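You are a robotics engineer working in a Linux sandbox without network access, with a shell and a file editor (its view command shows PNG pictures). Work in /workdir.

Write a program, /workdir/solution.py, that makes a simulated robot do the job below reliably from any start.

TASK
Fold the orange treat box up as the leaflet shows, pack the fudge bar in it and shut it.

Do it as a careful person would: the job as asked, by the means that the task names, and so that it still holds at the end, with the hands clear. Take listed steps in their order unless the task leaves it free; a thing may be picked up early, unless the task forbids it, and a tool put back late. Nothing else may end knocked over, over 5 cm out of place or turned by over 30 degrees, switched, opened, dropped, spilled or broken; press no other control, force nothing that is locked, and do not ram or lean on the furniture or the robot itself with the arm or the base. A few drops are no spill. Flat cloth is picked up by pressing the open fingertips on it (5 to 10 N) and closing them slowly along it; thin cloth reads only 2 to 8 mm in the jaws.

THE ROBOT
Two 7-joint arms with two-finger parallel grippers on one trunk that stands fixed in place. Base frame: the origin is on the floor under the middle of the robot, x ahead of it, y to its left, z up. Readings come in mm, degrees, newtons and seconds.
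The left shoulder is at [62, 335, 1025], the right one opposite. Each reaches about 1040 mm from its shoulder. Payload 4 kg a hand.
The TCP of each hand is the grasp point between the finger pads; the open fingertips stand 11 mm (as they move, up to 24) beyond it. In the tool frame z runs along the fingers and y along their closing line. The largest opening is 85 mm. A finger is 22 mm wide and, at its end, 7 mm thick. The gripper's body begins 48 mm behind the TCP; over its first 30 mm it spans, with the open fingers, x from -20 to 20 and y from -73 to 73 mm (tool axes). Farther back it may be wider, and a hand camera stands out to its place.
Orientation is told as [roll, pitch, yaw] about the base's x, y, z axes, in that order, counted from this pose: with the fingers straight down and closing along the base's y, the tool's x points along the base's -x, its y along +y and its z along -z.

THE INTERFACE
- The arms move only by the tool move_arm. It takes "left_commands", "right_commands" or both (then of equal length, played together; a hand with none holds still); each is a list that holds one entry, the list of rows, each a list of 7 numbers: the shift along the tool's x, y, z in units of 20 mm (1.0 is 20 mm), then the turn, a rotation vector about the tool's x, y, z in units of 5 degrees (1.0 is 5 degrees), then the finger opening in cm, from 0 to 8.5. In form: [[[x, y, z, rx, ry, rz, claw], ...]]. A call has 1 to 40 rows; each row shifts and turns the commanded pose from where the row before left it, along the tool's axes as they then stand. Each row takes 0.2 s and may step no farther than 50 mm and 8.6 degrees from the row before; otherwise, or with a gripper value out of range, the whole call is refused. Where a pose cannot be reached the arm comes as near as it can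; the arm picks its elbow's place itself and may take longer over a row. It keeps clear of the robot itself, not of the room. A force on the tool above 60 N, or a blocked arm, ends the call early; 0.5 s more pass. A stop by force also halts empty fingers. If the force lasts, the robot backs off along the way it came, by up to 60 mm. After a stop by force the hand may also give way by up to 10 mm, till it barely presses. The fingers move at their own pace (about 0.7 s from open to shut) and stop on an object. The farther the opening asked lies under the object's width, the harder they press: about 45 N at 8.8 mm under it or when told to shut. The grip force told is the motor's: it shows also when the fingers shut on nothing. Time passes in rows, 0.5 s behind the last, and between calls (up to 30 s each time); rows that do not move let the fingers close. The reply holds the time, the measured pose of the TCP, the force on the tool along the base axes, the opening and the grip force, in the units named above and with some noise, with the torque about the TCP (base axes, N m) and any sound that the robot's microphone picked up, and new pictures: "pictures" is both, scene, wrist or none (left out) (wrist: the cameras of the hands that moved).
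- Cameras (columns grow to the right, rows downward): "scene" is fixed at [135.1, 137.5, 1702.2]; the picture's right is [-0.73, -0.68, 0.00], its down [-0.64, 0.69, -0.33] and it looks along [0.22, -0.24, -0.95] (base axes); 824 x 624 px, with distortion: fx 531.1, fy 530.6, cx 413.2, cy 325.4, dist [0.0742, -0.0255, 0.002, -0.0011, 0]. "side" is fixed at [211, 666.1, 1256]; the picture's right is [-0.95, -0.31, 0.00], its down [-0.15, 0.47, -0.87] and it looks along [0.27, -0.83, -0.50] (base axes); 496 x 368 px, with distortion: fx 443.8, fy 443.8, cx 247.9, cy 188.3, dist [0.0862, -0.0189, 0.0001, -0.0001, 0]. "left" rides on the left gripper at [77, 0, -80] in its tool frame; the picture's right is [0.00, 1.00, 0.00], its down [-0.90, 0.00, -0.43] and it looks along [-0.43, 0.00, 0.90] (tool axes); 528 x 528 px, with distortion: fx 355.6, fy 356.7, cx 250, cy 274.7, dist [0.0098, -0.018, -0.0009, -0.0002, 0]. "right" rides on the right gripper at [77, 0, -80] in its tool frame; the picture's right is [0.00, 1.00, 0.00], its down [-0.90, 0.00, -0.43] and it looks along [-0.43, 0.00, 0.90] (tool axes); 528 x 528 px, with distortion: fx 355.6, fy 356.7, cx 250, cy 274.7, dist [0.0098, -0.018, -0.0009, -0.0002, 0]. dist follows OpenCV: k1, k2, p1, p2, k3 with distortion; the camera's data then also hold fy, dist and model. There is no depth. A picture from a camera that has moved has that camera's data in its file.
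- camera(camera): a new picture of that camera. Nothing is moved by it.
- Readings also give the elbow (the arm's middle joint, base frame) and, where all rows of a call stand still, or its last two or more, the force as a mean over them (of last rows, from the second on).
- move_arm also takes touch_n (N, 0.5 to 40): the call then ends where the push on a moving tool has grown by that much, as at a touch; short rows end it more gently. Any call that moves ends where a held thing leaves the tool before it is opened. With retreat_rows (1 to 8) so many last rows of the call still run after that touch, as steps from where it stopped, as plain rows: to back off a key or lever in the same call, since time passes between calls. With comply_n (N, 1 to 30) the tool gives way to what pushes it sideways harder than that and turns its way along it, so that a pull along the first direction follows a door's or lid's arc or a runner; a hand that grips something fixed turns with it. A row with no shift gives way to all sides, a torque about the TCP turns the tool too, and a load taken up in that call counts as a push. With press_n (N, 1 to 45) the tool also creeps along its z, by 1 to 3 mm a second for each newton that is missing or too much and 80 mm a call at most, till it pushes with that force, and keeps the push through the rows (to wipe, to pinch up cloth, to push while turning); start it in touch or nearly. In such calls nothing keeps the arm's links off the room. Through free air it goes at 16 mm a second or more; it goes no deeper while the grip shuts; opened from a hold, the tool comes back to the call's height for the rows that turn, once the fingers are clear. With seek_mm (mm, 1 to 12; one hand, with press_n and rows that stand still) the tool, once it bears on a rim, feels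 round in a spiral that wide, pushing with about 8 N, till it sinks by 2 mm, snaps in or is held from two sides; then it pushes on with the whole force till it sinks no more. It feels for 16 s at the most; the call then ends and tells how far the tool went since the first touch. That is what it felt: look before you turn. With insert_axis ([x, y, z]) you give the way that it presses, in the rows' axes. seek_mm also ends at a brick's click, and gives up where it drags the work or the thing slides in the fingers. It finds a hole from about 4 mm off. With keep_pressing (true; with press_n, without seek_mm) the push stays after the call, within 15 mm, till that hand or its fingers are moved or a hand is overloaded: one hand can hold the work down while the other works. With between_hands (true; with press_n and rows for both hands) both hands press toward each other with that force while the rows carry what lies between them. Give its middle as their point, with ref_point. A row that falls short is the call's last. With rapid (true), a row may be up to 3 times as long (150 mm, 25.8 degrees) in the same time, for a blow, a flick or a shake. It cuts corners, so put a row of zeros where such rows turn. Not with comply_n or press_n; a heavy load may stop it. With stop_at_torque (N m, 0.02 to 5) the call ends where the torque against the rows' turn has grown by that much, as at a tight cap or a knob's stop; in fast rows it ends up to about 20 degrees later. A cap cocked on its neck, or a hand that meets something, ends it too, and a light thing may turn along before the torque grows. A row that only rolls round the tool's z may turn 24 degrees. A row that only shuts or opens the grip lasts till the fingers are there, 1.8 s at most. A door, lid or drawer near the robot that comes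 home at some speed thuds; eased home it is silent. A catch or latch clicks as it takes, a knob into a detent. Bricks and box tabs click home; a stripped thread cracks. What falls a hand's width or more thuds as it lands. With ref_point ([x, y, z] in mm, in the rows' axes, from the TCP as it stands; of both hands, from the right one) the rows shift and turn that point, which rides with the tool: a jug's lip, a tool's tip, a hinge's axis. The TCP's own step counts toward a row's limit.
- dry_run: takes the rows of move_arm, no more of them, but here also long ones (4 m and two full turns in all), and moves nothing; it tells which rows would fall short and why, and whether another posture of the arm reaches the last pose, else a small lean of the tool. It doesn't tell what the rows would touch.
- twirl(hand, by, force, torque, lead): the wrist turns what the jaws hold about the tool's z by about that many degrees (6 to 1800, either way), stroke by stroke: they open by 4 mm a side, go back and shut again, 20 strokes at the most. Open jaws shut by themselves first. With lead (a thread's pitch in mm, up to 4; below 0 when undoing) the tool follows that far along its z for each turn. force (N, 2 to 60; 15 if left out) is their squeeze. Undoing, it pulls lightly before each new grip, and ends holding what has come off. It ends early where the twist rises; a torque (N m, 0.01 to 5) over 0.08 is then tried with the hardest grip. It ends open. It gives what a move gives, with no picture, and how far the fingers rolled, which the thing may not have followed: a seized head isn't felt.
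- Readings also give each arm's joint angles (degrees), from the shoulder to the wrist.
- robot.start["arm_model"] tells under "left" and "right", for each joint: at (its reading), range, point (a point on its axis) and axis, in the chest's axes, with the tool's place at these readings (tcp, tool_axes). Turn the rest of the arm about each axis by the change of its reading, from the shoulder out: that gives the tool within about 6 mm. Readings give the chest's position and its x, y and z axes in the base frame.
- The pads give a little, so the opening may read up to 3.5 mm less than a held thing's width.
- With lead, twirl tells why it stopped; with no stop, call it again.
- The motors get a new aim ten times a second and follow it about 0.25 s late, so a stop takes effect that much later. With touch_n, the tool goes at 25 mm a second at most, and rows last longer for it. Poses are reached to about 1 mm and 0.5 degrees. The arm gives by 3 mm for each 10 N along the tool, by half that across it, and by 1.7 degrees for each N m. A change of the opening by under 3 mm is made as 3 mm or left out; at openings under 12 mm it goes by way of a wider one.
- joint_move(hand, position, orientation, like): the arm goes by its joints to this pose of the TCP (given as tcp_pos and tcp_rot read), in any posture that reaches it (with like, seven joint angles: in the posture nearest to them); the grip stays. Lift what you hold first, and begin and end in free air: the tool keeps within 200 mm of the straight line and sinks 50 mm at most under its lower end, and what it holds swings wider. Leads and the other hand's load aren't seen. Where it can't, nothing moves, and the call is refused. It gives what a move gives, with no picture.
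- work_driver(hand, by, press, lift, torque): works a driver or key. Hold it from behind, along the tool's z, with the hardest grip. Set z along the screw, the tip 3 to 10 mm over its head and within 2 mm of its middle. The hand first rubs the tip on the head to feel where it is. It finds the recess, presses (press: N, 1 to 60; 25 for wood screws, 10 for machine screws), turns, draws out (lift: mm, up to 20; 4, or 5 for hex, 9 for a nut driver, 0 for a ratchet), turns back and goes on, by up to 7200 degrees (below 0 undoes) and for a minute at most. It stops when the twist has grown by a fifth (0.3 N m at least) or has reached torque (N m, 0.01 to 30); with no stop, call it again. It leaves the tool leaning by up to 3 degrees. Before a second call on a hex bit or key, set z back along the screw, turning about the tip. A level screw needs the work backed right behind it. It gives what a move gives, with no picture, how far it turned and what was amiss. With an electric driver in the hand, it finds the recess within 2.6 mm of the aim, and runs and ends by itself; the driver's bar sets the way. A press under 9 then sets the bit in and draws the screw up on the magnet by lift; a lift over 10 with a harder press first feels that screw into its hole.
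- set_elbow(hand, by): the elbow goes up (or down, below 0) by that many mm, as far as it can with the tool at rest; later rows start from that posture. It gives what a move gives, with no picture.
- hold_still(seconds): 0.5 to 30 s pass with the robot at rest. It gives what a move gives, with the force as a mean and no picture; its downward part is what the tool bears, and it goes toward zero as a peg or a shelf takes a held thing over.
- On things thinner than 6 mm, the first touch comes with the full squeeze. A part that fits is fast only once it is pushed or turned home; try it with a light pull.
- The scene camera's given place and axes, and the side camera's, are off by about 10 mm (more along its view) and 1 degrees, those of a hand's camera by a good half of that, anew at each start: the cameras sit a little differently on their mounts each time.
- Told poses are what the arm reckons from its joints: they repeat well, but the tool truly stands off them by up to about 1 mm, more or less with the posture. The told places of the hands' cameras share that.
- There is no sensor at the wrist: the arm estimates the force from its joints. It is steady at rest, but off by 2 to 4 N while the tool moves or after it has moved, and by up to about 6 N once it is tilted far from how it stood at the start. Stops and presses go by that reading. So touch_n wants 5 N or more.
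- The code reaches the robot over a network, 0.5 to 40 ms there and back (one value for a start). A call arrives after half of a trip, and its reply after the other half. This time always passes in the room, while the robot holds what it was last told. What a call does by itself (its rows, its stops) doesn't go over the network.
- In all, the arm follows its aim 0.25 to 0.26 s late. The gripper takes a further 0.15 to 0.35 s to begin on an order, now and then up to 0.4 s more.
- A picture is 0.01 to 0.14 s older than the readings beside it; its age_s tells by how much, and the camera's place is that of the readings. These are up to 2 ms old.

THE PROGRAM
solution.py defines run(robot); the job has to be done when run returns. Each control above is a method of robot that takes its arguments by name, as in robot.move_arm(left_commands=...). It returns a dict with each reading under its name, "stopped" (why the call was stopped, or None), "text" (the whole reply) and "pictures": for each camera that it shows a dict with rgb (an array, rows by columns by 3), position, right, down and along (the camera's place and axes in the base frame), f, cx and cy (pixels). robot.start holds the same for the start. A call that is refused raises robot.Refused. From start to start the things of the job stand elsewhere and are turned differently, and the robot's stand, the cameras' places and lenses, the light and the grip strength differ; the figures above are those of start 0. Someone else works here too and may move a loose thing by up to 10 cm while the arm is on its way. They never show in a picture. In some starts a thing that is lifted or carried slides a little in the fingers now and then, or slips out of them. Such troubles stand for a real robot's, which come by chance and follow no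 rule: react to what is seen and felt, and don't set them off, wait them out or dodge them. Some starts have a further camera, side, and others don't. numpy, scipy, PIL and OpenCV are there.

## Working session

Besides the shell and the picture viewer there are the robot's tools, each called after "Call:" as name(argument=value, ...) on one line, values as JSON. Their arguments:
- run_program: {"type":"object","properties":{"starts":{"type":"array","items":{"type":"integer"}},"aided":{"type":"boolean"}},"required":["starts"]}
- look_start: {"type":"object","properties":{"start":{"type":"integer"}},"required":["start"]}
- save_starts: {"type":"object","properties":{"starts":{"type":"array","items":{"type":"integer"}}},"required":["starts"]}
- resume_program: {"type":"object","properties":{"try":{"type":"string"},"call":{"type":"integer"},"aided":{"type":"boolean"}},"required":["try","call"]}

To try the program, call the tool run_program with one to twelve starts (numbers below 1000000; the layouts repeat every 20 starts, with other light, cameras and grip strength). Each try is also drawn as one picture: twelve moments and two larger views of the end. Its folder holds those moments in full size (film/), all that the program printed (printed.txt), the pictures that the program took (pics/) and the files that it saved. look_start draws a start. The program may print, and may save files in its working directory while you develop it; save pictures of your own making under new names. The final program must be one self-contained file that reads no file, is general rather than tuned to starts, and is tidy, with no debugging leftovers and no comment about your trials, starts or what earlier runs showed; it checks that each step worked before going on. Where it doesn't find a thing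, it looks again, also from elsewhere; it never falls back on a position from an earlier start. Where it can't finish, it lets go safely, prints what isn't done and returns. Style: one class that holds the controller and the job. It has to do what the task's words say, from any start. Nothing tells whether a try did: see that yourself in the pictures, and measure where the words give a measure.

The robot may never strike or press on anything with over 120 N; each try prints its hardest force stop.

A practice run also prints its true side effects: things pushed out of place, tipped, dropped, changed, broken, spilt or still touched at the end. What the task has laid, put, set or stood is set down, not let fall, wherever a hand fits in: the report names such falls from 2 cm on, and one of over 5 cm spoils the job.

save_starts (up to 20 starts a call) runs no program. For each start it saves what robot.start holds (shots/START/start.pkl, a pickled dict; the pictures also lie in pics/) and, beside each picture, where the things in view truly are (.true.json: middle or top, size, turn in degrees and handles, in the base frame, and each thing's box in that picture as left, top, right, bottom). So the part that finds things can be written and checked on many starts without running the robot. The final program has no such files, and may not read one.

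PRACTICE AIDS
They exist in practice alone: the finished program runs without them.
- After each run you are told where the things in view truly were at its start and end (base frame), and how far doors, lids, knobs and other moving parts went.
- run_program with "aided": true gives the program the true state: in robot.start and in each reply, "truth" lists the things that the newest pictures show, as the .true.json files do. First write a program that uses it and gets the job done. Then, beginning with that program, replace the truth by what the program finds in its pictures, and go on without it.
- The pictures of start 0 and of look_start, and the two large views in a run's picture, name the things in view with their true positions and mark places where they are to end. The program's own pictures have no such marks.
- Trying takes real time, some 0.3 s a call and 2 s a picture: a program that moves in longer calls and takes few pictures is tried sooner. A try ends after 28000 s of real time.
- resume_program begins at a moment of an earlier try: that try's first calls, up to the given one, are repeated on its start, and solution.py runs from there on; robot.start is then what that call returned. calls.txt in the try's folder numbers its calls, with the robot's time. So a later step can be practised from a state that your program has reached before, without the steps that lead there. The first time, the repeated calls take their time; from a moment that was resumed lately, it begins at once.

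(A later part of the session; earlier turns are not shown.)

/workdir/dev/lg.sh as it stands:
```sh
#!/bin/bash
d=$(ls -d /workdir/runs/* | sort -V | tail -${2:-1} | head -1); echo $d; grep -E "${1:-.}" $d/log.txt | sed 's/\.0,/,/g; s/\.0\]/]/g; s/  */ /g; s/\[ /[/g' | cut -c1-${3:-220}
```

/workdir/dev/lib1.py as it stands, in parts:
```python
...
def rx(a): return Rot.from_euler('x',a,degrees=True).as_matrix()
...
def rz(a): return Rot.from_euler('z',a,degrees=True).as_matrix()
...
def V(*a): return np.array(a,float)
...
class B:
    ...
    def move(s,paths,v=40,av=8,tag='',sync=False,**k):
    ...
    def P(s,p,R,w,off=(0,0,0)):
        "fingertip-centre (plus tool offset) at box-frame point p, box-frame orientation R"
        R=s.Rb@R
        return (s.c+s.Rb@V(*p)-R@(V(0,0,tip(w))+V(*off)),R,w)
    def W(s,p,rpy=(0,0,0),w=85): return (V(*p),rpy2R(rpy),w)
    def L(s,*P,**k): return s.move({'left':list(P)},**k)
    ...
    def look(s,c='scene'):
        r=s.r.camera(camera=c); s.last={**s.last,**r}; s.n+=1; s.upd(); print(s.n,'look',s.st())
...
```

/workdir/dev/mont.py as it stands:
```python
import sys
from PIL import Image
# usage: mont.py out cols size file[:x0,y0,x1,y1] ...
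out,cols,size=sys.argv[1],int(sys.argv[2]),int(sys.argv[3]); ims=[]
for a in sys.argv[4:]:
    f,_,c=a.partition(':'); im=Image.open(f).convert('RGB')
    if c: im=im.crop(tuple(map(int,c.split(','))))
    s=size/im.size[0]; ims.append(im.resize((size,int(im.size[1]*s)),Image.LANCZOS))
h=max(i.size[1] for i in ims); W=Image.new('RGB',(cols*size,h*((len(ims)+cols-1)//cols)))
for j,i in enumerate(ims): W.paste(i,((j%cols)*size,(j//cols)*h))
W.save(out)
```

```bash
cd /workdir; dev/lg.sh
```

```text
/workdir/runs/007_start13
1 L e[-0.5 -0. -0.4] r0.4 F[0.8 -0.9 -0.1] w85.2 | box [379, -68, 741] -106.0 t0 
2 pre L e[1. -0.5 -0.9] r0.3 F[2.1 0.8 -0.7] w40.5 R e[0.1 -0.6 -0.2] r0.3 F[-0.3 -3. 0.9] w60.5 | box [379, -68, 741] -106.0 t0 
3 above R e[-0.7 0. -0.3] r0.0 F[-1.6 -2.7 0.6] w60.5 | box [379, -68, 741] -106.0 t0 
4 hold R e[-0.4 0.6 9.5] r0.3 F[-0.2 -3.8 25. ] w62.0 | box [379, -68, 741] -106.0 t0 
5 L e[-0.7 0.1 0.3] r0.2 F[4.3 1.3 -0.9] w40.5 (r F[-0.3 -3.8 25. ]) | box [379, -68, 741] -106.0 t0 
6 down L e[0.1 0.1 0.4] r0.2 F[0.6 1.1 0.9] w40.5 (r F[-0.2 -3.7 24.8]) | box [380, -68, 741] -106.0 t0 
7 push L e[0.9 -3.1 0.2] r0.7 F[1.8 -4.4 1.5] w41.2 (r F[-0.9 -2.3 26.2]) | box [380, -68, 741] -106.0 t0 
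8 a5 L e[0.7 -3.2 -1.7] r0.6 F[3.1 -5.1 -2.6] w40.8 (r F[-0.7 -2.3 25.7]) | box [380, -68, 741] -106.0 t0 F=3
9 a10 L e[0.5 0.2 -0.4] r0.4 F[1.7 0.8 -1.2] w40.5 (r F[-0.9 -2.3 25.6]) | box [381, -68, 741] -106.0 t0 F=1
10 a15 L e[-0.3 0.4 -0.1] r0.4 F[2.1 0.5 -1.7] w40.5 (r F[-0.6 -2.3 25.9]) | box [381, -68, 741] -106.0 t0 F=1
11 a20 L e[0.7 0.9 0.3] r0.4 F[3. -0.2 -0.5] w40.5 (r F[-0.7 -2.4 25.7]) | box [381, -68, 741] -106.0 t0 F=1
12 a30 L e[0.4 0.8 0.3] r0.4 F[3.5 0.3 -1.4] w40.5 (r F[-0.9 -2.4 25.7]) | box [381, -68, 741] -106.0 t0 F=1
13 in L e[0.1 0.4 0.4] r0.1 F[1. -0.5 -1.8] w60.5 (r F[-0.8 -2.7 25.7]) | box [381, -68, 741] -106.0 t0 F=1
14 y-72 L e[-0.6 0.1 0.1] r0.1 F[0.4 0.4 -1.2] w60.5 (r F[-0.8 -2.6 25.7]) | box [381, -68, 741] -106.0 t0 F=1
15 rel L e[0.7 0.1 0.7] r0.1 F[2.5 0.6 0. ] w60.5 (r F[-0.7 -2.5 25.6]) | box [381, -68, 741] -106.0 t0 F=1
16 y-62 L e[0. 0.2 -0.3] r0.1 F[2.1 0.6 -0.9] w60.5 (r F[-0.6 -2.6 25.8]) | box [381, -68, 741] -106.0 t0 F=1
17 rel L e[0.6 0.5 0.4] r0.1 F[4. 1.8 -0.9] w60.5 (r F[-0.7 -2.5 25.6]) | box [381, -68, 741] -106.0 t0 F=1
18 y-54 L e[0.5 0.2 -0.4] r0.1 F[2.8 1.1 -0.1] w60.5 (r F[-0.8 -2.6 25.7]) | box [381, -68, 741] -106.0 t0 F=1
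19 rel L e[0.2 0.3 -0. ] r0.1 F[2.6 0.4 -1.1] w60.5 (r F[-0.9 -2.6 25.6]) | box [381, -68, 741] -106.0 t0 F=1
20 y-45 L e[0.5 -1.9 -0.5] r0.6 F[0.7 -2.7 1. ] w60.5 (r F[-0.7 -0. 25.3]) | box [381, -68, 741] -106.0 t0 F=1
21 rel L e[-0.1 0.7 -0. ] r0.1 F[3.7 2.8 -1.4] w60.5 (r F[-1.8 -2.2 25.5]) | box [381, -68, 741] -106.0 t0 F=1
22 y-35 L e[0.6 -5.1 -0.3] r1.7 F[0.4 -11.6 0.6] w60.5 (r F[-1.7 5. 24.3]) | box [381, -68, 741] -106.0 t0 F=1
23 rel L e[0. 0.3 0.2] r0.1 F[1.7 0.3 -0.6] w60.5 (r F[-3.9 -0.6 23.2]) | box [381, -68, 741] -106.0 t0 F=1
24 y-20 L e[1.6 -10. -1.5] r2.8 F[0.5 -17.6 0.2] w60.5 (r F[-3.7 11.1 19. ]) | box [382, -69, 741] -107.0 t0 F=1
25 rel L e[0.6 0.4 -0. ] r0.2 F[1.2 2.8 -0.6] w60.5 (r F[-3.3 0.7 20.9]) | box [382, -69, 741] -107.0 t0 F=1
26 y-5 L e[3.5 -12.5 -1.5] r3.8 F[1.3 -20.9 1.8] w60.5 (r F[1.1 13.7 19. ]) | box [389, -72, 741] -108.0 t0 F=1
27 rel L e[0.3 -0. -0.3] r0.4 F[1.5 0.8 -2. ] w60.5 (r F[0.5 4.9 18.1]) | box [387, -72, 741] -107.0 t0 F=1
28 y10 L e[4.6 -15.2 0.5] r5.2 F[-1.2 -28.4 4.8] w60.5 (r F[3.6 19.4 20.7]) | box [400, -76, 741] -107.0 t0 F=1
29 rel L e[0.4 13.5 3.1] r4.3 F[-0.2 -2.7 0.2] w60.5 (r F[1.5 9.7 19.1]) | box [382, -70, 741] -103.0 t0 F=1
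30 look box [381, -70, 741] -104.0 t0 F=1
```

```bash
cd /workdir; cat dev/lib1.py > solution.py; cat >> solution.py <<'E'
def run(robot):
    b=B(robot)
    b.move({'left':[b.W((300,150,1000))],'right':[b.W((550,-250,1000),(0,0,-90)),b.W((550,-250,1000),(0,0,-190))]})
    Rr=rx(-35)@rz(180)@D
    R=rx(-2)@D; w=50; o=(-11,0,0); X=0
    b.move({'left':[b.P((X,-120,100),R,w,o)],'right':[b.P((0,40,100),Rr,70)]},tag='pre',sync=True)
    b.R(b.P((0,40,16),Rr,70),tag='above',sync=True)
    b.R(b.P((0,40,-4),Rr,70),v=4,tag='hold')
    b.L(b.P((X,-110,10),R,w,o),b.P((X,-110,10),R,w,o),b.P((X,-110,10),R,w,o),sync=True)
    b.L(b.P((X,-106,-1),R,w,o),v=5,tag='down')
    r=49-8
    b.L(b.P((X,-52.5-r,-1),R,w,o),v=3,tag='push')
    for a in (5,10,15,20,30):
        t=np.radians(a)
        b.L(b.P((X,-52.5-r*np.cos(t),49*np.sin(t)),R,w,o),v=3,tag=f'a{a}',pictures='wrist')
    R=rx(15)@D
    b.L(b.P((X,-110,22),R,w,o),tag='rel',pictures='wrist')
    b.L(b.P((X,-110,8),R,w,o),b.P((X,-90,8),R,w,o),v=5,tag='in',pictures='wrist')
    for y in (-72,-62,-54,-45,-35,-20,-8):
        b.L(b.P((X,y,20),R,w,o),v=8,tag=f'y{y}',pictures='wrist')
        b.L(b.P((X,-105 if y<-50 else -85,20),R,w,o),b.P((X,-105 if y<-50 else -85,20),R,w,o),v=10,tag='rel',pictures='wrist')
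    robot.hold_still(seconds=30); b.look('left')
E
```

```text
(no output)
```

Call:
run_program(starts=[13], aided=true)

```text
start 13: the program ran to its end; ended at 80 s after 30 calls; force stops 0; side effects: treat box is still touched; picture: runs/008_start13/film.png
truly, at the start (base frame, mm): orange treat box middle [379.0, -68.0, 741.0], turned -106.0 degrees; fudge bar middle [404.0, 180.0, 751.0], turned 131.0 degrees; orange treat box inside top [383.0, -69.0, 743.0], turned -106.0 degrees; orange treat box right lid wing middle [502.0, -201.0, 741.0], turned to 0.0 degrees (shut 90.0, open 0.0); orange treat box lid middle [526.0, -110.0, 741.0], turned to -0.0 degrees (shut 90.0, open 0.0); orange treat box right back ear middle [423.0, -192.0, 741.0], turned to 0.0 degrees (shut 90.0, open 0.0); orange treat box tuck flap middle [595.0, -129.0, 741.0], turned to -0.0 degrees (shut 90.0, open 0.0); orange treat box back wall middle [454.0, -89.0, 741.0], turned to -0.0 degrees (shut 90.0, open 0.0); orange treat box right outer wall middle [349.0, -177.0, 741.0], turned to -0.0 degrees (shut 90.0, open 0.0); orange treat box left lid wing middle [553.0, -19.0, 741.0], turned to 0.0 degrees (shut 90.0, open 0.0); orange treat box right wall top middle [341.0, -203.0, 741.0], turned to 0.0 degrees (shut 90.0, open 0.0); orange treat box right inner wall middle [334.0, -230.0, 741.0], turned to 0.0 degrees (shut 90.0, open 0.0); orange treat box left back ear middle [482.0, 15.0, 741.0], turned to 0.0 degrees (shut 90.0, open 0.0); box leaflet middle [805.0, -103.0, 873.0], turned -94.0 degrees; orange treat box left inner wall middle [425.0, 94.0, 741.0], turned to 0.0 degrees (shut 90.0, open 0.0); orange treat box right front ear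 middle [277.0, -151.0, 741.0], turned to -0.0 degrees (shut 90.0, open 0.0)
truly, at the end (base frame, mm): orange treat box middle [387.0, -68.0, 742.0], turned -106.0 degrees; fudge bar middle [404.0, 180.0, 751.0], turned 131.0 degrees; orange treat box inside top [391.0, -69.0, 743.0], turned -106.0 degrees; orange treat box back wall middle [461.0, -89.0, 741.0], turned to 0.0 degrees (shut 90.0, open 0.0); orange treat box front wall middle [313.0, -46.0, 742.0], turned to 0.5 degrees (shut 90.0, open 0.0); orange treat box lid middle [534.0, -110.0, 742.0], turned to 0.4 degrees (shut 90.0, open 0.0); orange treat box right back ear middle [430.0, -192.0, 742.0], turned to 0.2 degrees (shut 90.0, open 0.0); orange treat box left back ear middle [490.0, 15.0, 742.0], turned to 0.1 degrees (shut 90.0, open 0.0); orange treat box right front ear middle [284.0, -150.0, 742.0], turned to -0.0 degrees (shut 90.0, open 0.0); orange treat box left front ear middle [344.0, 57.0, 742.0], turned to -0.0 degrees (shut 90.0, open 0.0); orange treat box right outer wall middle [356.0, -176.0, 742.0], turned to 0.6 degrees (shut 90.0, open 0.0); orange treat box left outer wall middle [419.0, 41.0, 742.0], turned to 0.6 degrees (shut 90.0, open 0.0); orange treat box right lid wing middle [508.0, -201.0, 742.0], turned to 0.0 degrees (shut 90.0, open 0.0); orange treat box left lid wing middle [561.0, -20.0, 742.0], turned to 0.0 degrees (shut 90.0, open 0.0); orange treat box right wall top middle [348.0, -203.0, 742.0], turned to -0.0 degrees (shut 90.0, open 0.0); orange treat box left wall top middle [426.0, 68.0, 742.0], turned to -0.0 degrees (shut 90.0, open 0.0)
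truly, parts that move: orange treat box right lid wing turns from 90 (shut) to 0 (open) degrees: 0 at the start, 0 to 0 on the way, 0 at the end; orange treat box lid turns from 90 (shut) to 0 (open) degrees: -0 at the start, -0 to 0.4 on the way, 0.4 at the end; orange treat box right back ear turns from 90 (shut) to 0 (open) degrees: 0 at the start, 0 to 0.2 on the way, 0.2 at the end; orange treat box tuck flap turns from 90 (shut) to 0 (open) degrees: -0 at the start, -0 to -0 on the way, -0 at the end; orange treat box back wall turns from 90 (shut) to 0 (open) degrees: -0 at the start, -0 to 6.1 on the way, 0 at the end; orange treat box right outer wall turns from 90 (shut) to 0 (open) degrees: -0 at the start, -0 to 1.3 on the way, 0.6 at the end; orange treat box left lid wing turns from 90 (shut) to 0 (open) degrees: 0 at the start, 0 to 0 on the way, 0 at the end; orange treat box right wall top turns from 90 (shut) to 0 (open) degrees: 0 at the start, 0 to 0 on the way, -0 at the end
```

```bash
cd /workdir; dev/lg.sh
```

```text
/workdir/runs/008_start13
1 L e[-0.5 -0.2 -0.4] r0.0 F[1.8 1.9 -0.5] w85.2 R e[-0.4 0.2 0.7] r0.1 F[0.1 -0.1 1.1] w85.2 | box [379, -68, 741] -106.0 t0 
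2 pre L e[0.2 -0.7 -0.5] r0.3 F[0.1 -0.8 -0.8] w50.5 R e[-0. -0.7 0.3] r0.4 F[1.9 2.3 1.1] w70.5 | box [379, -68, 741] -106.0 t0 
3 above R e[0.3 0.5 0.2] r0.2 F[1.3 2.6 3.1] w70.5 | box [379, -68, 741] -106.0 t0 
4 hold R e[-1. 0.2 11.8] r0.3 F[4.3 -2.5 29.1] w72.5 | box [380, -68, 742] -106.0 t0 
5 L e[-0.2 -0.8 0. ] r0.4 F[0.5 1.6 -0.9] w50.5 (r F[4.1 -2.5 28.5]) | box [380, -68, 742] -106.0 t0 
6 down L e[-0.7 0.5 0.7] r0.4 F[1.4 1.4 0.5] w50.5 (r F[4.1 -2.5 28.6]) | box [380, -68, 742] -106.0 t0 
7 push L e[-0.2 -5.3 0.7] r0.8 F[3.2 -7.4 3.8] w50.5 (r F[1.6 1.6 26.7]) | box [382, -68, 742] -106.0 t0 
8 a5 L e[-0.7 -5.6 -1.5] r1.0 F[1.2 -7.9 -1.2] w50.5 (r F[2.1 2.7 25.6]) | box [384, -68, 742] -106.0 t0 F=2
9 a10 L e[-0.9 -7.3 -2.6] r1.1 F[3.7 -8.6 -0.7] w50.5 (r F[2.4 4. 25.2]) | box [385, -68, 743] -106.0 t1 F=3 B=1
10 a15 L e[-0.6 -7.6 -2.2] r1.2 F[2.4 -10.3 -1.2] w50.5 (r F[2.5 5.1 25.1]) | box [386, -68, 744] -106.0 t3 F=4 B=3
11 a20 L e[-0.7 -8.5 -1.9] r1.3 F[3. -11.8 -1.3] w50.5 (r F[2.3 5.8 25.1]) | box [387, -68, 745] -106.0 t4 F=5 B=4 LO=1 RO=1
12 a30 L e[-0.7 -10.1 -2.1] r1.5 F[2.8 -13.4 -0.3] w50.5 (r F[2.3 7.2 24.3]) | box [388, -68, 747] -106.0 t6 F=7 B=6 LO=1 RO=1
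13 rel L e[-0.1 0.6 -0. ] r0.6 F[3.2 -0.5 0.4] w50.5 (r F[2.2 7.6 24.1]) | box [388, -68, 742] -106.0 t0 LO=1 RO=1
14 in L e[0.3 0.1 -0.1] r0.6 F[1.9 1.9 -0.7] w50.5 (r F[2.3 7.4 23.8]) | box [388, -68, 742] -106.0 t0 LO=1 RO=1
15 y-72 L e[-0.1 0.4 0.4] r0.6 F[2.7 0.9 -0.1] w50.5 (r F[2.5 7.4 24.1]) | box [388, -68, 742] -106.0 t0 LO=1 RO=1
16 rel L e[-0.6 0.1 0.4] r0.5 F[4.9 1. -0.8] w50.5 (r F[2.4 7.5 23.8]) | box [388, -68, 742] -106.0 t0 LO=1 RO=1
17 y-62 L e[0.2 0. -0.7] r0.6 F[2.6 0.5 0.2] w50.5 (r F[2.5 7.4 23.9]) | box [388, -68, 742] -106.0 t0 LO=1 RO=1
18 rel L e[-0.2 0.2 -0.5] r0.5 F[3. 1.1 -1.3] w50.5 (r F[2.6 7.3 23.9]) | box [388, -68, 742] -106.0 t0 LO=1 RO=1
19 y-54 L e[-0.2 -0.1 -0.7] r0.6 F[2.5 1.2 -0.3] w50.5 (r F[2.6 7.2 23.9]) | box [388, -68, 742] -106.0 t0 LO=1 RO=1
20 rel L e[-0.7 -0.3 -0.9] r0.5 F[2.9 1.4 -0.7] w50.5 (r F[2.5 7.2 23.9]) | box [388, -68, 742] -106.0 t0 LO=1 RO=1
21 y-45 L e[-0.1 -0.6 -0.4] r0.6 F[2.9 -0.6 -0.4] w50.5 (r F[2.6 7. 24. ]) | box [388, -68, 742] -106.0 t0 LO=1 RO=1
22 rel L e[-0.7 -0.5 -0.6] r0.5 F[3. 1.4 -0.3] w50.5 (r F[2.6 7.1 24. ]) | box [388, -68, 742] -106.0 t0 LO=1 RO=1
23 y-35 L e[-0.1 -1.1 -0.9] r0.6 F[2.7 1.3 0.9] w50.5 (r F[2.5 7.1 23.8]) | box [388, -68, 742] -106.0 t0 LO=1 RO=1
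24 rel L e[-0.1 -0.7 0.2] r0.5 F[3.8 1.2 -2.3] w50.5 (r F[2.5 7.1 24. ]) | box [388, -68, 742] -106.0 t0 LO=1 RO=1
25 y-20 L e[-0.9 0.3 -0.3] r0.6 F[4.7 0.4 0.4] w50.5 (r F[2.5 7.1 23.8]) | box [388, -68, 742] -106.0 t0 LO=1 RO=1
26 rel L e[-1. -0.4 0.5] r0.5 F[3. -0.2 -2.7] w50.5 (r F[2.6 6.9 24. ]) | box [388, -68, 742] -106.0 t0 LO=1 RO=1
27 y-8 L e[-0.3 -0.9 -0.3] r0.6 F[0.3 1.9 0.1] w50.5 (r F[2.6 6.8 24.2]) | box [388, -68, 742] -106.0 t0 LO=1 RO=1
28 rel L e[-0.4 -0.9 -0. ] r0.6 F[3.4 0.9 -2.3] w50.5 (r F[2.6 6.8 24.1]) | box [388, -68, 742] -106.0 t0 LO=1 RO=1
29 look box [387, -68, 742] -106.0 t0 LO=1 RO=1
```

```bash
cd /workdir; cat dev/lib1.py > solution.py; cat >> solution.py <<'E'
def run(robot):
    b=B(robot)
    b.move({'left':[b.W((300,150,1000))],'right':[b.W((550,-250,1000),(0,0,-90)),b.W((550,-250,1000),(0,0,-190))]})
    Rr=rx(-35)@rz(180)@D
    R=rx(-2)@D; w=50; o=(-11,0,0); X=0
    b.move({'left':[b.P((X,-120,100),R,w,o)],'right':[b.P((0,0,100),Rr,70)]},tag='pre',sync=True)
    b.R(b.P((0,0,16),Rr,70),tag='above',sync=True)
    b.R(b.P((0,0,-4),Rr,70),v=4,tag='hold')
    b.L(b.P((X,-110,10),R,w,o),b.P((X,-110,10),R,w,o),b.P((X,-110,10),R,w,o),sync=True)
    b.L(b.P((X,-106,-1),R,w,o),v=5,tag='down')
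    r=49-8
    b.L(b.P((X,-52.5-r,-1),R,w,o),v=3,tag='push')
    for a in (5,10,15,20,30,40):
        t=np.radians(a)
        b.L(b.P((X,-52.5-r*np.cos(t),49*np.sin(t)),R,w,o),v=3,tag=f'a{a}',pictures='wrist')
    b.L(b.P((X,-110,28),R,w,o),tag='rel',pictures='wrist')
    R=rx(15)@D
    b.L(b.P((X,-110,7),R,w,o),b.P((X,-90,7),R,w,o),v=5,tag='in',pictures='wrist')
    for y in (-72,-62,-54,-45,-35,-25):
        b.L(b.P((X,y,20),R,w,o),v=8,tag=f'y{y}',pictures='wrist')
        b.L(b.P((X,-105 if y<-50 else -85,20),R,w,o),b.P((X,-105 if y<-50 else -85,20),R,w,o),v=10,tag='rel',pictures='wrist')
    robot.hold_still(seconds=30); b.look('left')
    b.move({'left':[b.P((X,-110,150),R,w,o)],'right':[b.P((0,0,150),Rr,70)]})
    b.move({'left':[b.W((350,120,1000),(0,0,0))],'right':[b.W((450,-200,950),(0,0,-180),0)]})
    b.L(b.W((430,60,1000),(0,0,90)),b.W((450,60,1020),(0,0,180)),b.W((450,60,1020),(0,0,270)),b.W((450,40,1020),(0,-50,270)),pictures='wrist',tag='side view')
    b.R(b.W((450,-200,950),(0,0,-90),0)); b.look('left')
    b.R(b.W((450,-200,950),(0,0,-90),85),b.W((450,-200,950),(0,0,-90),85),b.W((450,-200,950),(0,0,-90),85),b.W((450,-200,950),(0,0,-90),85)); b.look('left')
E
```

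```text
(no output)
```

Call:
run_program(starts=[13], aided=true)

```text
start 13: the program ran to its end; ended at 94 s after 37 calls; force stops 0; side effects: none; picture: runs/009_start13/film.png
truly, at the start (base frame, mm): orange treat box middle [379.0, -68.0, 741.0], turned -106.0 degrees; fudge bar middle [404.0, 180.0, 751.0], turned 131.0 degrees; orange treat box inside top [383.0, -69.0, 743.0], turned -106.0 degrees; orange treat box right lid wing middle [502.0, -201.0, 741.0], turned to 0.0 degrees (shut 90.0, open 0.0); orange treat box lid middle [526.0, -110.0, 741.0], turned to -0.0 degrees (shut 90.0, open 0.0); orange treat box right back ear middle [423.0, -192.0, 741.0], turned to 0.0 degrees (shut 90.0, open 0.0); orange treat box tuck flap middle [595.0, -129.0, 741.0], turned to -0.0 degrees (shut 90.0, open 0.0); orange treat box back wall middle [454.0, -89.0, 741.0], turned to -0.0 degrees (shut 90.0, open 0.0); orange treat box right outer wall middle [349.0, -177.0, 741.0], turned to -0.0 degrees (shut 90.0, open 0.0); orange treat box left lid wing middle [553.0, -19.0, 741.0], turned to 0.0 degrees (shut 90.0, open 0.0); orange treat box right wall top middle [341.0, -203.0, 741.0], turned to 0.0 degrees (shut 90.0, open 0.0); orange treat box right inner wall middle [334.0, -230.0, 741.0], turned to 0.0 degrees (shut 90.0, open 0.0); orange treat box left back ear middle [482.0, 15.0, 741.0], turned to 0.0 degrees (shut 90.0, open 0.0); box leaflet middle [805.0, -103.0, 873.0], turned -94.0 degrees; orange treat box left inner wall middle [425.0, 94.0, 741.0], turned to 0.0 degrees (shut 90.0, open 0.0); orange treat box right front ear middle [277.0, -151.0, 741.0], turned to -0.0 degrees (shut 90.0, open 0.0)
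truly, at the end (base frame, mm): orange treat box middle [384.0, -68.0, 742.0], turned -106.0 degrees; fudge bar middle [404.0, 180.0, 751.0], turned 131.0 degrees; orange treat box inside top [387.0, -69.0, 743.0], turned -106.0 degrees; orange treat box right back ear middle [427.0, -193.0, 742.0], turned to 0.0 degrees (shut 90.0, open 0.0); orange treat box right lid wing middle [505.0, -201.0, 742.0], turned to 0.0 degrees (shut 90.0, open 0.0); orange treat box right outer wall middle [353.0, -177.0, 742.0], turned to 0.1 degrees (shut 90.0, open 0.0); orange treat box right wall top middle [345.0, -204.0, 742.0], turned to 0.0 degrees (shut 90.0, open 0.0); orange treat box back wall middle [458.0, -90.0, 742.0], turned to 0.0 degrees (shut 90.0, open 0.0); orange treat box right inner wall middle [337.0, -230.0, 742.0], turned to -0.0 degrees (shut 90.0, open 0.0); orange treat box lid middle [530.0, -110.0, 742.0], turned to -0.0 degrees (shut 90.0, open 0.0); orange treat box tuck flap middle [599.0, -130.0, 742.0], turned to 0.0 degrees (shut 90.0, open 0.0); orange treat box right front ear middle [281.0, -151.0, 742.0], turned to 0.0 degrees (shut 90.0, open 0.0); orange treat box left outer wall middle [415.0, 40.0, 742.0], turned to 0.1 degrees (shut 90.0, open 0.0); orange treat box left wall top middle [422.0, 67.0, 742.0], turned to -0.0 degrees (shut 90.0, open 0.0); orange treat box left back ear middle [486.0, 14.0, 742.0], turned to 0.0 degrees (shut 90.0, open 0.0); orange treat box left inner wall middle [430.0, 93.0, 742.0], turned to -0.0 degrees (shut 90.0, open 0.0)
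truly, parts that move: orange treat box right lid wing turns from 90 (shut) to 0 (open) degrees: 0 at the start, 0 to 0 on the way, 0 at the end; orange treat box lid turns from 90 (shut) to 0 (open) degrees: -0 at the start, -0 to -0 on the way, -0 at the end; orange treat box right back ear turns from 90 (shut) to 0 (open) degrees: 0 at the start, 0 to 0 on the way, 0 at the end; orange treat box tuck flap turns from 90 (shut) to 0 (open) degrees: -0 at the start, -0 to -0 on the way, 0 at the end; orange treat box back wall turns from 90 (shut) to 0 (open) degrees: -0 at the start, -0 to -0 on the way, 0 at the end; orange treat box right outer wall turns from 90 (shut) to 0 (open) degrees: -0 at the start, -0 to 0.1 on the way, 0.1 at the end; orange treat box left lid wing turns from 90 (shut) to 0 (open) degrees: 0 at the start, 0 to 0 on the way, 0 at the end; orange treat box right wall top turns from 90 (shut) to 0 (open) degrees: 0 at the start, 0 to 0 on the way, 0 at the end
```

```bash
cd /workdir; dev/lg.sh . | tail -n +8; d=$(ls -d runs/* | tail -1); python3 dev/mont.py /tmp/a.png 3 528 $(ls $d/pics/*_left.png | tail -3)
```

```text
7 push L e[0.1 -6.4 0.7] r0.7 F[1. -8.2 1.5] w50.5 (r F[2.7 0.6 28. ]) | box [381, -68, 741] -106.0 t0 
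8 a5 L e[-0. -5.5 -1.6] r0.7 F[0.8 -6.4 -2.5] w50.5 (r F[1.9 2.2 27. ]) | box [383, -68, 741] -106.0 t0 F=3
9 a10 L e[0.4 -0.1 0.7] r0.4 F[0.8 1.7 -2.3] w50.5 (r F[1. 3. 26.4]) | box [384, -68, 741] -106.0 t0 F=1
10 a15 L e[-0.3 0.3 0.8] r0.4 F[1.7 2. -1.5] w50.5 (r F[1.2 3. 26.7]) | box [384, -68, 741] -106.0 t0 F=1
11 a20 L e[-0. 0.6 0.6] r0.4 F[2.3 0.9 -0.3] w50.5 (r F[1.3 3. 26.9]) | box [384, -68, 741] -106.0 t0 F=1
12 a30 L e[-0.2 0.7 0.8] r0.4 F[3. 2.6 -1. ] w50.5 (r F[1.2 3.2 26.2]) | box [384, -68, 741] -106.0 t0 F=1
13 a40 L e[0.3 0.3 1.1] r0.4 F[1.8 -0.5 0.9] w50.5 (r F[1.2 3.2 26.2]) | box [384, -68, 741] -106.0 t0 F=1
14 rel L e[-0.3 0.8 1.3] r0.4 F[2.9 0.9 0.2] w50.5 (r F[1.2 3.2 26.2]) | box [384, -68, 741] -106.0 t0 F=1
15 in L e[0.1 0.9 0.8] r0.4 F[1.7 0.3 -1.2] w50.5 (r F[1.3 3.2 26.1]) | box [384, -68, 741] -106.0 t0 F=1
16 y-72 L e[0.2 0.6 0.6] r0.4 F[2.6 1.2 -1.8] w50.5 (r F[1.5 3. 26.4]) | box [384, -68, 741] -106.0 t0 F=1
17 rel L e[0. 0.2 0.6] r0.4 F[2.7 1.9 -1.4] w50.5 (r F[1.4 3.3 26.2]) | box [384, -68, 741] -106.0 t0 F=1
18 y-62 L e[0.6 0.6 -0.1] r0.4 F[2.6 1.7 -0.6] w50.5 (r F[1.5 3.2 26.2]) | box [384, -68, 741] -106.0 t0 F=1
19 rel L e[0.3 0.5 0.1] r0.4 F[4.2 1. -0.5] w50.5 (r F[1.4 3.1 26.3]) | box [384, -68, 741] -106.0 t0 F=1
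20 y-54 L e[-0.1 0.3 -0. ] r0.4 F[3.2 0.6 -1.4] w50.5 (r F[1.5 3. 26.4]) | box [384, -68, 741] -106.0 t0 F=1
21 rel L e[0.5 0.4 0.1] r0.3 F[3.3 0.9 -1.1] w50.5 (r F[1.4 3.1 26.5]) | box [384, -68, 741] -106.0 t0 F=1
22 y-45 L e[0.4 -0.2 0.2] r0.4 F[1.5 0.9 -0.9] w50.5 (r F[1.4 3. 26.3]) | box [384, -68, 741] -106.0 t0 F=1
23 rel L e[0.3 -0.6 0.4] r0.4 F[3.2 0.9 0.3] w50.5 (r F[1.5 3.1 26.3]) | box [384, -68, 741] -106.0 t0 F=1
24 y-35 L e[0.1 -0.3 0.2] r0.4 F[2.9 -0.1 -1.9] w50.5 (r F[1.6 3.1 26.3]) | box [384, -68, 741] -106.0 t0 F=1
25 rel L e[-0.1 -0.3 0.9] r0.4 F[2.1 -0.5 -0.8] w50.5 (r F[1.4 3. 26.2]) | box [384, -68, 741] -106.0 t0 F=1
26 y-25 L e[0.2 -1. 1. ] r0.4 F[2.4 1. -2. ] w50.5 (r F[1.5 3. 26.3]) | box [384, -68, 741] -106.0 t0 F=1
27 rel L e[0.5 -1.4 1.4] r0.4 F[2.6 0.1 -0.1] w50.5 (r F[1.5 3. 26.4]) | box [384, -68, 741] -106.0 t0 F=1
28 look box [384, -68, 741] -106.0 t0 F=1
29 L e[-0.2 9.9 -55. ] r0.3 F[3.8 0.7 -1.6] w50.5 R e[0.4 -1.3 -65.6] r0.5 F[1.3 1.9 1.3] w70.5 stopped in row 3 (right hand): the held thing left the tool; the commanded pose is now the measured one | box [384, -68, 742
30 L e[-0.2 -0.2 0.1] r0.4 F[2.7 0.4 -1.4] w85.2 R e[0.5 0.2 0.1] r0.2 F[-1. 0.1 0. ] w0.0 | box [384, -68, 742] -106.0 t0 
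32 side view L e[0.1 0.3 0.6] r0.3 F[-0.4 -3.8 0.3] w85.2 | box [384, -68, 742] -106.0 t0 
33 R e[0.4 0.3 -0.2] r0.2 F[-0.3 1.9 1.5] w0.0 | box [384, -68, 742] -106.0 t0 
34 look box [384, -68, 742] -106.0 t0 
35 R e[0.2 0.2 -0.4] r0.2 F[-0.5 1.8 1.7] w85.2 | box [384, -68, 742] -106.0 t0 
36 look box [384, -68, 742] -106.0 t0 
```

View /tmp/a.png

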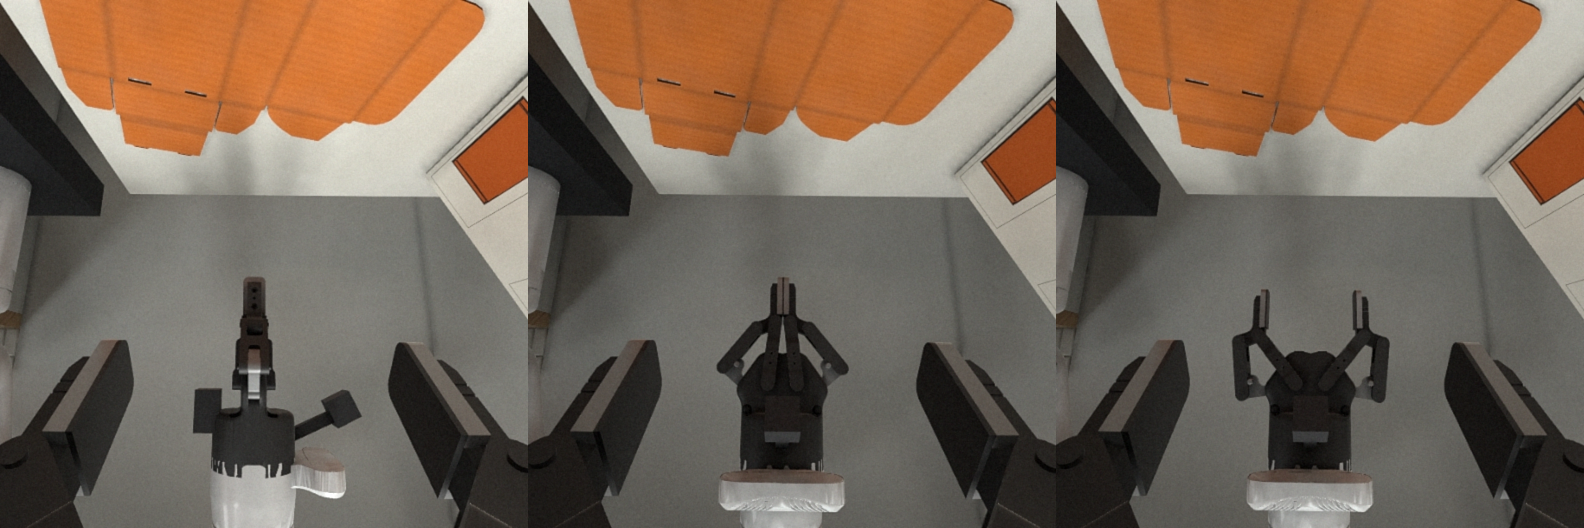

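```bash
cd /workdir; cp $(ls runs/009*/pics/*_left.png | tail -3) dev/; for f in $(ls runs/009*/pics/*_left.json | tail -3); do cp $f dev/; done; cat dev/lib1.py > solution.py; cat >> solution.py <<'E'
def run(robot):
    b=B(robot)
    b.move({'left':[b.W((300,150,1000))],'right':[b.W((550,-250,1000),(0,0,-90)),b.W((550,-250,1000),(0,0,-190))]})
    Rr=rx(-35)@rz(180)@D
    R=rx(-2)@D; w=50; o=(-11,0,0); X=0
    b.move({'left':[b.P((X,-120,100),R,w,o)],'right':[b.P((0,0,100),Rr,70)]},tag='pre',sync=True)
    b.R(b.P((0,0,16),Rr,70),tag='above',sync=True)
    b.R(b.P((0,0,-10),Rr,70),v=4,tag='hold')
    b.L(b.P((X,-110,10),R,w,o),b.P((X,-110,10),R,w,o),b.P((X,-110,10),R,w,o),sync=True)
    b.L(b.P((X,-106,-1),R,w,o),v=5,tag='down')
    r=49-15
    b.L(b.P((X,-52.5-r,-1),R,w,o),v=5,tag='push')
    b.L(*[b.P((X,-101.5+15+49*(1-np.cos(t)),49*np.sin(t)),R,w,o) for t in np.radians([5,10,15,20,25])],v=10,tag='up',pictures='wrist')
    b.L(*[b.P((X,-101.5+6+49*(1-np.cos(t)),49*np.sin(t)),R,w,o) for t in np.radians([35,40])],v=10,tag='up',pictures='wrist')
    b.L(b.P((X,-110,28),R,w,o),tag='rel',pictures='wrist')
    R=rx(15)@D
    b.L(b.P((X,-110,7),R,w,o),b.P((X,-90,7),R,w,o),v=5,tag='in',pictures='wrist')
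    if b.T['orange treat box front wall']['now']<10: return
    for y in (-72,-62,-54,-45,-35,-25):
        b.L(b.P((X,y,20),R,w,o),v=8,tag=f'y{y}',pictures='wrist')
        b.L(b.P((X,-105 if y<-50 else -85,20),R,w,o),b.P((X,-105 if y<-50 else -85,20),R,w,o),v=10,tag='rel',pictures='wrist')
    robot.hold_still(seconds=30); b.look('left')
E
```

```text
(no output)
```

Call:
run_program(starts=[13], aided=true)

```text
start 13: the program ran to its end; ended at 74 s after 25 calls; force stops 0; side effects: treat box is still touched; picture: runs/010_start13/film.png
truly, at the start (base frame, mm): orange treat box middle [379.0, -68.0, 741.0], turned -106.0 degrees; fudge bar middle [404.0, 180.0, 751.0], turned 131.0 degrees; orange treat box inside top [383.0, -69.0, 743.0], turned -106.0 degrees; orange treat box right lid wing middle [502.0, -201.0, 741.0], turned to 0.0 degrees (shut 90.0, open 0.0); orange treat box lid middle [526.0, -110.0, 741.0], turned to -0.0 degrees (shut 90.0, open 0.0); orange treat box right back ear middle [423.0, -192.0, 741.0], turned to 0.0 degrees (shut 90.0, open 0.0); orange treat box tuck flap middle [595.0, -129.0, 741.0], turned to -0.0 degrees (shut 90.0, open 0.0); orange treat box back wall middle [454.0, -89.0, 741.0], turned to -0.0 degrees (shut 90.0, open 0.0); orange treat box right outer wall middle [349.0, -177.0, 741.0], turned to -0.0 degrees (shut 90.0, open 0.0); orange treat box left lid wing middle [553.0, -19.0, 741.0], turned to 0.0 degrees (shut 90.0, open 0.0); orange treat box right wall top middle [341.0, -203.0, 741.0], turned to 0.0 degrees (shut 90.0, open 0.0); orange treat box right inner wall middle [334.0, -230.0, 741.0], turned to 0.0 degrees (shut 90.0, open 0.0); orange treat box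 left back ear middle [482.0, 15.0, 741.0], turned to 0.0 degrees (shut 90.0, open 0.0); box leaflet middle [805.0, -103.0, 873.0], turned -94.0 degrees; orange treat box left inner wall middle [425.0, 94.0, 741.0], turned to 0.0 degrees (shut 90.0, open 0.0); orange treat box right front ear middle [277.0, -151.0, 741.0], turned to -0.0 degrees (shut 90.0, open 0.0)
truly, at the end (base frame, mm): orange treat box middle [394.0, -70.0, 741.0], turned -106.0 degrees; fudge bar middle [404.0, 180.0, 751.0], turned 131.0 degrees; orange treat box inside top [398.0, -71.0, 743.0], turned -106.0 degrees; orange treat box front wall middle [321.0, -49.0, 748.0], turned to 16.0 degrees (shut 90.0, open 0.0); orange treat box back wall middle [468.0, -92.0, 742.0], turned to 0.0 degrees (shut 90.0, open 0.0); orange treat box right outer wall middle [362.0, -179.0, 742.0], turned to 0.3 degrees (shut 90.0, open 0.0); orange treat box left outer wall middle [425.0, 38.0, 742.0], turned to 0.5 degrees (shut 90.0, open 0.0); orange treat box right front ear middle [292.0, -152.0, 748.0], turned to 0.2 degrees (shut 90.0, open 0.0); orange treat box left front ear middle [352.0, 54.0, 748.0], turned to 0.1 degrees (shut 90.0, open 0.0); orange treat box right back ear middle [436.0, -195.0, 742.0], turned to 0.2 degrees (shut 90.0, open 0.0); orange treat box left back ear middle [497.0, 12.0, 742.0], turned to 0.1 degrees (shut 90.0, open 0.0); orange treat box right wall top middle [354.0, -205.0, 742.0], turned to 0.0 degrees (shut 90.0, open 0.0); orange treat box left wall top middle [433.0, 65.0, 742.0], turned to -0.0 degrees (shut 90.0, open 0.0); orange treat box lid middle [540.0, -113.0, 742.0], turned to -0.0 degrees (shut 90.0, open 0.0); orange treat box right inner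 wall middle [347.0, -232.0, 742.0], turned to -0.0 degrees (shut 90.0, open 0.0); orange treat box left inner wall middle [441.0, 91.0, 742.0], turned to -0.0 degrees (shut 90.0, open 0.0)
truly, parts that move: orange treat box right lid wing turns from 90 (shut) to 0 (open) degrees: 0 at the start, 0 to 0 on the way, 0 at the end; orange treat box lid turns from 90 (shut) to 0 (open) degrees: -0 at the start, -0.1 to -0 on the way, -0 at the end; orange treat box right back ear turns from 90 (shut) to 0 (open) degrees: 0 at the start, 0 to 0.2 on the way, 0.2 at the end; orange treat box tuck flap turns from 90 (shut) to 0 (open) degrees: -0 at the start, -0 to -0 on the way, -0 at the end; orange treat box back wall turns from 90 (shut) to 0 (open) degrees: -0 at the start, -0 to 0.1 on the way, 0 at the end; orange treat box right outer wall turns from 90 (shut) to 0 (open) degrees: -0 at the start, -0 to 0.3 on the way, 0.3 at the end; orange treat box left lid wing turns from 90 (shut) to 0 (open) degrees: 0 at the start, 0 to 0 on the way, 0 at the end; orange treat box right wall top turns from 90 (shut) to 0 (open) degrees: 0 at the start, 0 to 0 on the way, 0 at the end
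```

```bash
cd /workdir; dev/lg.sh . | tail -n +5
```

```text
4 hold R e[-1.4 -0.4 17.2] r0.5 F[3.5 -2.3 41.6] w73.5 | box [379, -68, 741] -106.0 t0 
5 L e[0.5 -0.5 -1.2] r0.3 F[1.6 0.7 -0.3] w50.5 (r F[3. -2.2 41.6]) | box [380, -68, 741] -106.0 t0 
6 down L e[-0.7 0.3 1.1] r0.3 F[3.5 1.1 -0.1] w50.5 (r F[3.2 -2.3 42. ]) | box [380, -68, 741] -106.0 t0 
7 push L e[-0.2 -8.9 0.7] r0.9 F[-0.5 -14.4 4.7] w50.5 (r F[0.7 3.6 38.6]) | box [386, -69, 741] -106.0 t0 
8 up L e[-0.4 -11.3 -2. ] r1.4 F[0.5 -15.6 0. ] w50.5 (r F[0.9 6.9 37.2]) | box [390, -69, 741] -106.0 t0 F=22
9 up L e[0.3 -6.6 -0.8] r0.7 F[2.6 -9.4 1.2] w50.5 (r F[0.8 6.8 37.2]) | box [390, -69, 741] -106.0 t0 F=37
10 rel L e[-0.6 0.8 0.4] r0.3 F[4.4 1.8 0.3] w50.5 (r F[0.9 6.8 37.1]) | box [390, -69, 741] -106.0 t0 F=13
11 in L e[-0.2 -9.2 0.3] r0.6 F[2.8 -14.3 2. ] w50.5 (r F[1. 6.8 37. ]) | box [390, -69, 741] -106.0 t0 F=12
12 y-72 L e[0.2 -3.7 1.5] r0.2 F[3.4 -7. 2. ] w50.5 (r F[-0.1 10.2 32.6]) | box [394, -70, 741] -106.0 t0 F=51
13 rel L e[-0.2 0.5 0.7] r0.4 F[1.2 1.2 -1.2] w50.5 (r F[-0.4 9.3 32. ]) | box [394, -70, 741] -106.0 t0 F=22
14 y-62 L e[0.4 0.2 0.7] r0.3 F[3.7 1.2 -1.4] w50.5 (r F[-1.4 6.4 27.9]) | box [394, -70, 741] -106.0 t0 F=16
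15 rel L e[-0.1 0.7 0.3] r0.3 F[3.4 1.2 -1.3] w50.5 (r F[-1.4 2.5 20.7]) | box [394, -70, 741] -106.0 t0 F=16
16 y-54 L e[-0.7 0.6 -0. ] r0.3 F[1.7 -1.4 -1.7] w50.5 (r F[-0.7 1.8 18.6]) | box [394, -70, 741] -106.0 t0 F=16
17 rel L e[-0.3 0.4 0.4] r0.3 F[4. 1.6 -1.5] w50.5 (r F[-0.7 1.8 18.3]) | box [394, -70, 741] -106.0 t0 F=16
18 y-45 L e[-0.4 -0.3 0.6] r0.2 F[1.9 0.6 -1.1] w50.5 (r F[-0.8 1.6 18.2]) | box [394, -70, 741] -106.0 t0 F=16
19 rel L e[-0.3 -0.8 0.7] r0.3 F[2.5 2. -0.2] w50.5 (r F[-0.8 1.6 18.1]) | box [394, -70, 741] -106.0 t0 F=16
20 y-35 L e[-0.5 -0.5 0.7] r0.3 F[2.5 1.5 0.4] w50.5 (r F[-0.7 1.5 18.1]) | box [394, -70, 741] -106.0 t0 F=16
21 rel L e[-0.3 -0.5 1. ] r0.3 F[3. -0.2 -0.9] w50.5 (r F[-0.9 1.6 17.9]) | box [394, -70, 741] -106.0 t0 F=16
22 y-25 L e[-0.8 -0.7 1.4] r0.2 F[1.9 -2.4 -1. ] w50.5 (r F[-0.9 1.5 17.8]) | box [394, -70, 741] -106.0 t0 F=16
23 rel L e[-0.1 -0.9 1.4] r0.3 F[4. 0.6 -0.6] w50.5 (r F[-0.8 1.6 17.9]) | box [394, -70, 741] -106.0 t0 F=16
24 look box [394, -70, 741] -106.0 t0 F=16
```

```bash
cd /workdir; sed -n 11,14p runs/010_start13/calls.txt; cat dev/lib1.py > solution.py; cat >> solution.py <<'E'
def run(robot):
    b=B(robot); b.w={'left':50,'right':70}; X=0; w=50; o=(-11,0,0)
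    b.cmd['right']=(b.cmd['right'][0]-V(0,0,13),b.cmd['right'][1])
    R=rx(15)@D
    b.L(b.P((X,-110,8),R,w,o),b.P((X,-90,8),R,w,o),b.P((X,-70,12),R,w,o),v=5,tag='in',pictures='wrist')
    for y in (-64,-58,-52,-46):
        b.L(b.P((X,y,15),R,w,o),v=8,tag=f'y{y}',pictures='wrist')
        b.L(b.P((X,-90,15),R,w,o),b.P((X,-90,15),R,w,o),v=10,tag='rel',pictures='wrist')
    b.R(b.P((0,20,60),rx(-35)@rz(180)@D,70)); b.R(b.P((100,100,200),rx(-35)@rz(180)@D,70)); b.R(b.P((200,100,200),rx(-35)@rz(180)@D,70))
    b.L(b.P((X,-100,100),R,w,o),pictures='wrist')
    def pinch(a,w,d=14):
        t=np.radians(a)
        return b.P((-35,-52.5-d*np.cos(t),1.4+d*np.sin(t)),rx(90-a)@rz(90)@D,w)
    a=b.T['orange treat box front wall']['now']
    b.L(pinch(a,30,80),sync=True); b.L(pinch(a,30),v=15); b.L(pinch(a,0),tag='grip')
    for A in (90,105,120,135,150):
        b.L(*[pinch(x,0) for x in np.linspace(a,A,8)],tag=f'A{A}',pictures='wrist')
        b.L(*[pinch(x,0) for x in np.linspace(A,A-25,4)]); b.L(pinch(A-25,50),tag='open'); b.L(pinch(A-25,50),tag='open',pictures='wrist')
        if A==120: robot.hold_still(seconds=30); b.look('left')
        a=b.T['orange treat box front wall']['now']
        b.L(pinch(a,50)); b.L(pinch(a,0))
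E
```

```text
11 21.9 s move_arm
12 23.1 s move_arm
13 24.4 s move_arm
14 26.1 s move_arm
```

Call:
resume_program(try="010_start13", call=13, aided=true)

```text
start 13: the program ran to its end; ended at 134 s after 48 calls; force stops 0; side effects: treat box front is still touched; picture: runs/011_start13/film.png
truly, at the start (base frame, mm): orange treat box middle [379.0, -68.0, 741.0], turned -106.0 degrees; fudge bar middle [404.0, 180.0, 751.0], turned 131.0 degrees; orange treat box inside top [383.0, -69.0, 743.0], turned -106.0 degrees; orange treat box right lid wing middle [502.0, -201.0, 741.0], turned to 0.0 degrees (shut 90.0, open 0.0); orange treat box lid middle [526.0, -110.0, 741.0], turned to -0.0 degrees (shut 90.0, open 0.0); orange treat box right back ear middle [423.0, -192.0, 741.0], turned to 0.0 degrees (shut 90.0, open 0.0); orange treat box tuck flap middle [595.0, -129.0, 741.0], turned to -0.0 degrees (shut 90.0, open 0.0); orange treat box back wall middle [454.0, -89.0, 741.0], turned to -0.0 degrees (shut 90.0, open 0.0); orange treat box right outer wall middle [349.0, -177.0, 741.0], turned to -0.0 degrees (shut 90.0, open 0.0); orange treat box left lid wing middle [553.0, -19.0, 741.0], turned to 0.0 degrees (shut 90.0, open 0.0); orange treat box right wall top middle [341.0, -203.0, 741.0], turned to 0.0 degrees (shut 90.0, open 0.0); orange treat box right inner wall middle [334.0, -230.0, 741.0], turned to 0.0 degrees (shut 90.0, open 0.0); orange treat box left back ear middle [482.0, 15.0, 741.0], turned to 0.0 degrees (shut 90.0, open 0.0); box leaflet middle [805.0, -103.0, 873.0], turned -94.0 degrees; orange treat box left inner wall middle [425.0, 94.0, 741.0], turned to 0.0 degrees (shut 90.0, open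 0.0); orange treat box right front ear middle [277.0, -151.0, 741.0], turned to -0.0 degrees (shut 90.0, open 0.0)
truly, at the end (base frame, mm): orange treat box middle [450.0, -83.0, 742.0], turned -108.0 degrees; fudge bar middle [404.0, 180.0, 751.0], turned 131.0 degrees; orange treat box inside top [453.0, -84.0, 744.0], turned -108.0 degrees; orange treat box front wall middle [387.0, -63.0, 763.0], turned to 56.2 degrees (shut 90.0, open 0.0); orange treat box left front ear middle [421.0, 40.0, 762.0], turned to -0.6 degrees (shut 90.0, open 0.0); orange treat box left outer wall middle [485.0, 24.0, 743.0], turned to 0.1 degrees (shut 90.0, open 0.0); orange treat box left wall top middle [493.0, 51.0, 743.0], turned to -0.0 degrees (shut 90.0, open 0.0); orange treat box right front ear middle [354.0, -165.0, 761.0], turned to -0.6 degrees (shut 90.0, open 0.0); orange treat box left inner wall middle [502.0, 77.0, 743.0], turned to -0.0 degrees (shut 90.0, open 0.0); orange treat box back wall middle [523.0, -107.0, 742.0], turned to -0.2 degrees (shut 90.0, open 0.0); orange treat box right outer wall middle [414.0, -190.0, 742.0], turned to 0.0 degrees (shut 90.0, open 0.0); orange treat box left back ear middle [555.0, -4.0, 743.0], turned to 0.5 degrees (shut 90.0, open 0.0); orange treat box right wall top middle [406.0, -217.0, 742.0], turned to 0.0 degrees (shut 90.0, open 0.0); orange treat box right back ear middle [488.0, -209.0, 742.0], turned to 0.2 degrees (shut 90.0, open 0.0); orange treat box right inner wall middle [397.0, -243.0, 742.0], turned to -0.0 degrees (shut 90.0, open 0.0); orange treat box lid middle [594.0, -131.0, 742.0], turned to 0.0 degrees (shut 90.0, open 0.0)
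truly, parts that move: orange treat box right lid wing turns from 90 (shut) to 0 (open) degrees: 0 at the start, 0 to 0 on the way, 0 at the end; orange treat box lid turns from 90 (shut) to 0 (open) degrees: -0 at the start, -0.1 to 0.1 on the way, 0 at the end; orange treat box right back ear turns from 90 (shut) to 0 (open) degrees: 0 at the start, 0 to 0.2 on the way, 0.2 at the end; orange treat box tuck flap turns from 90 (shut) to 0 (open) degrees: -0 at the start, -0 to -0 on the way, -0 at the end; orange treat box back wall turns from 90 (shut) to 0 (open) degrees: -0 at the start, -0.2 to 0.4 on the way, -0.2 at the end; orange treat box right outer wall turns from 90 (shut) to 0 (open) degrees: -0 at the start, -0 to 0.3 on the way, 0 at the end; orange treat box left lid wing turns from 90 (shut) to 0 (open) degrees: 0 at the start, 0 to 0.3 on the way, 0.3 at the end; orange treat box right wall top turns from 90 (shut) to 0 (open) degrees: 0 at the start, 0 to 0 on the way, 0 at the end
```

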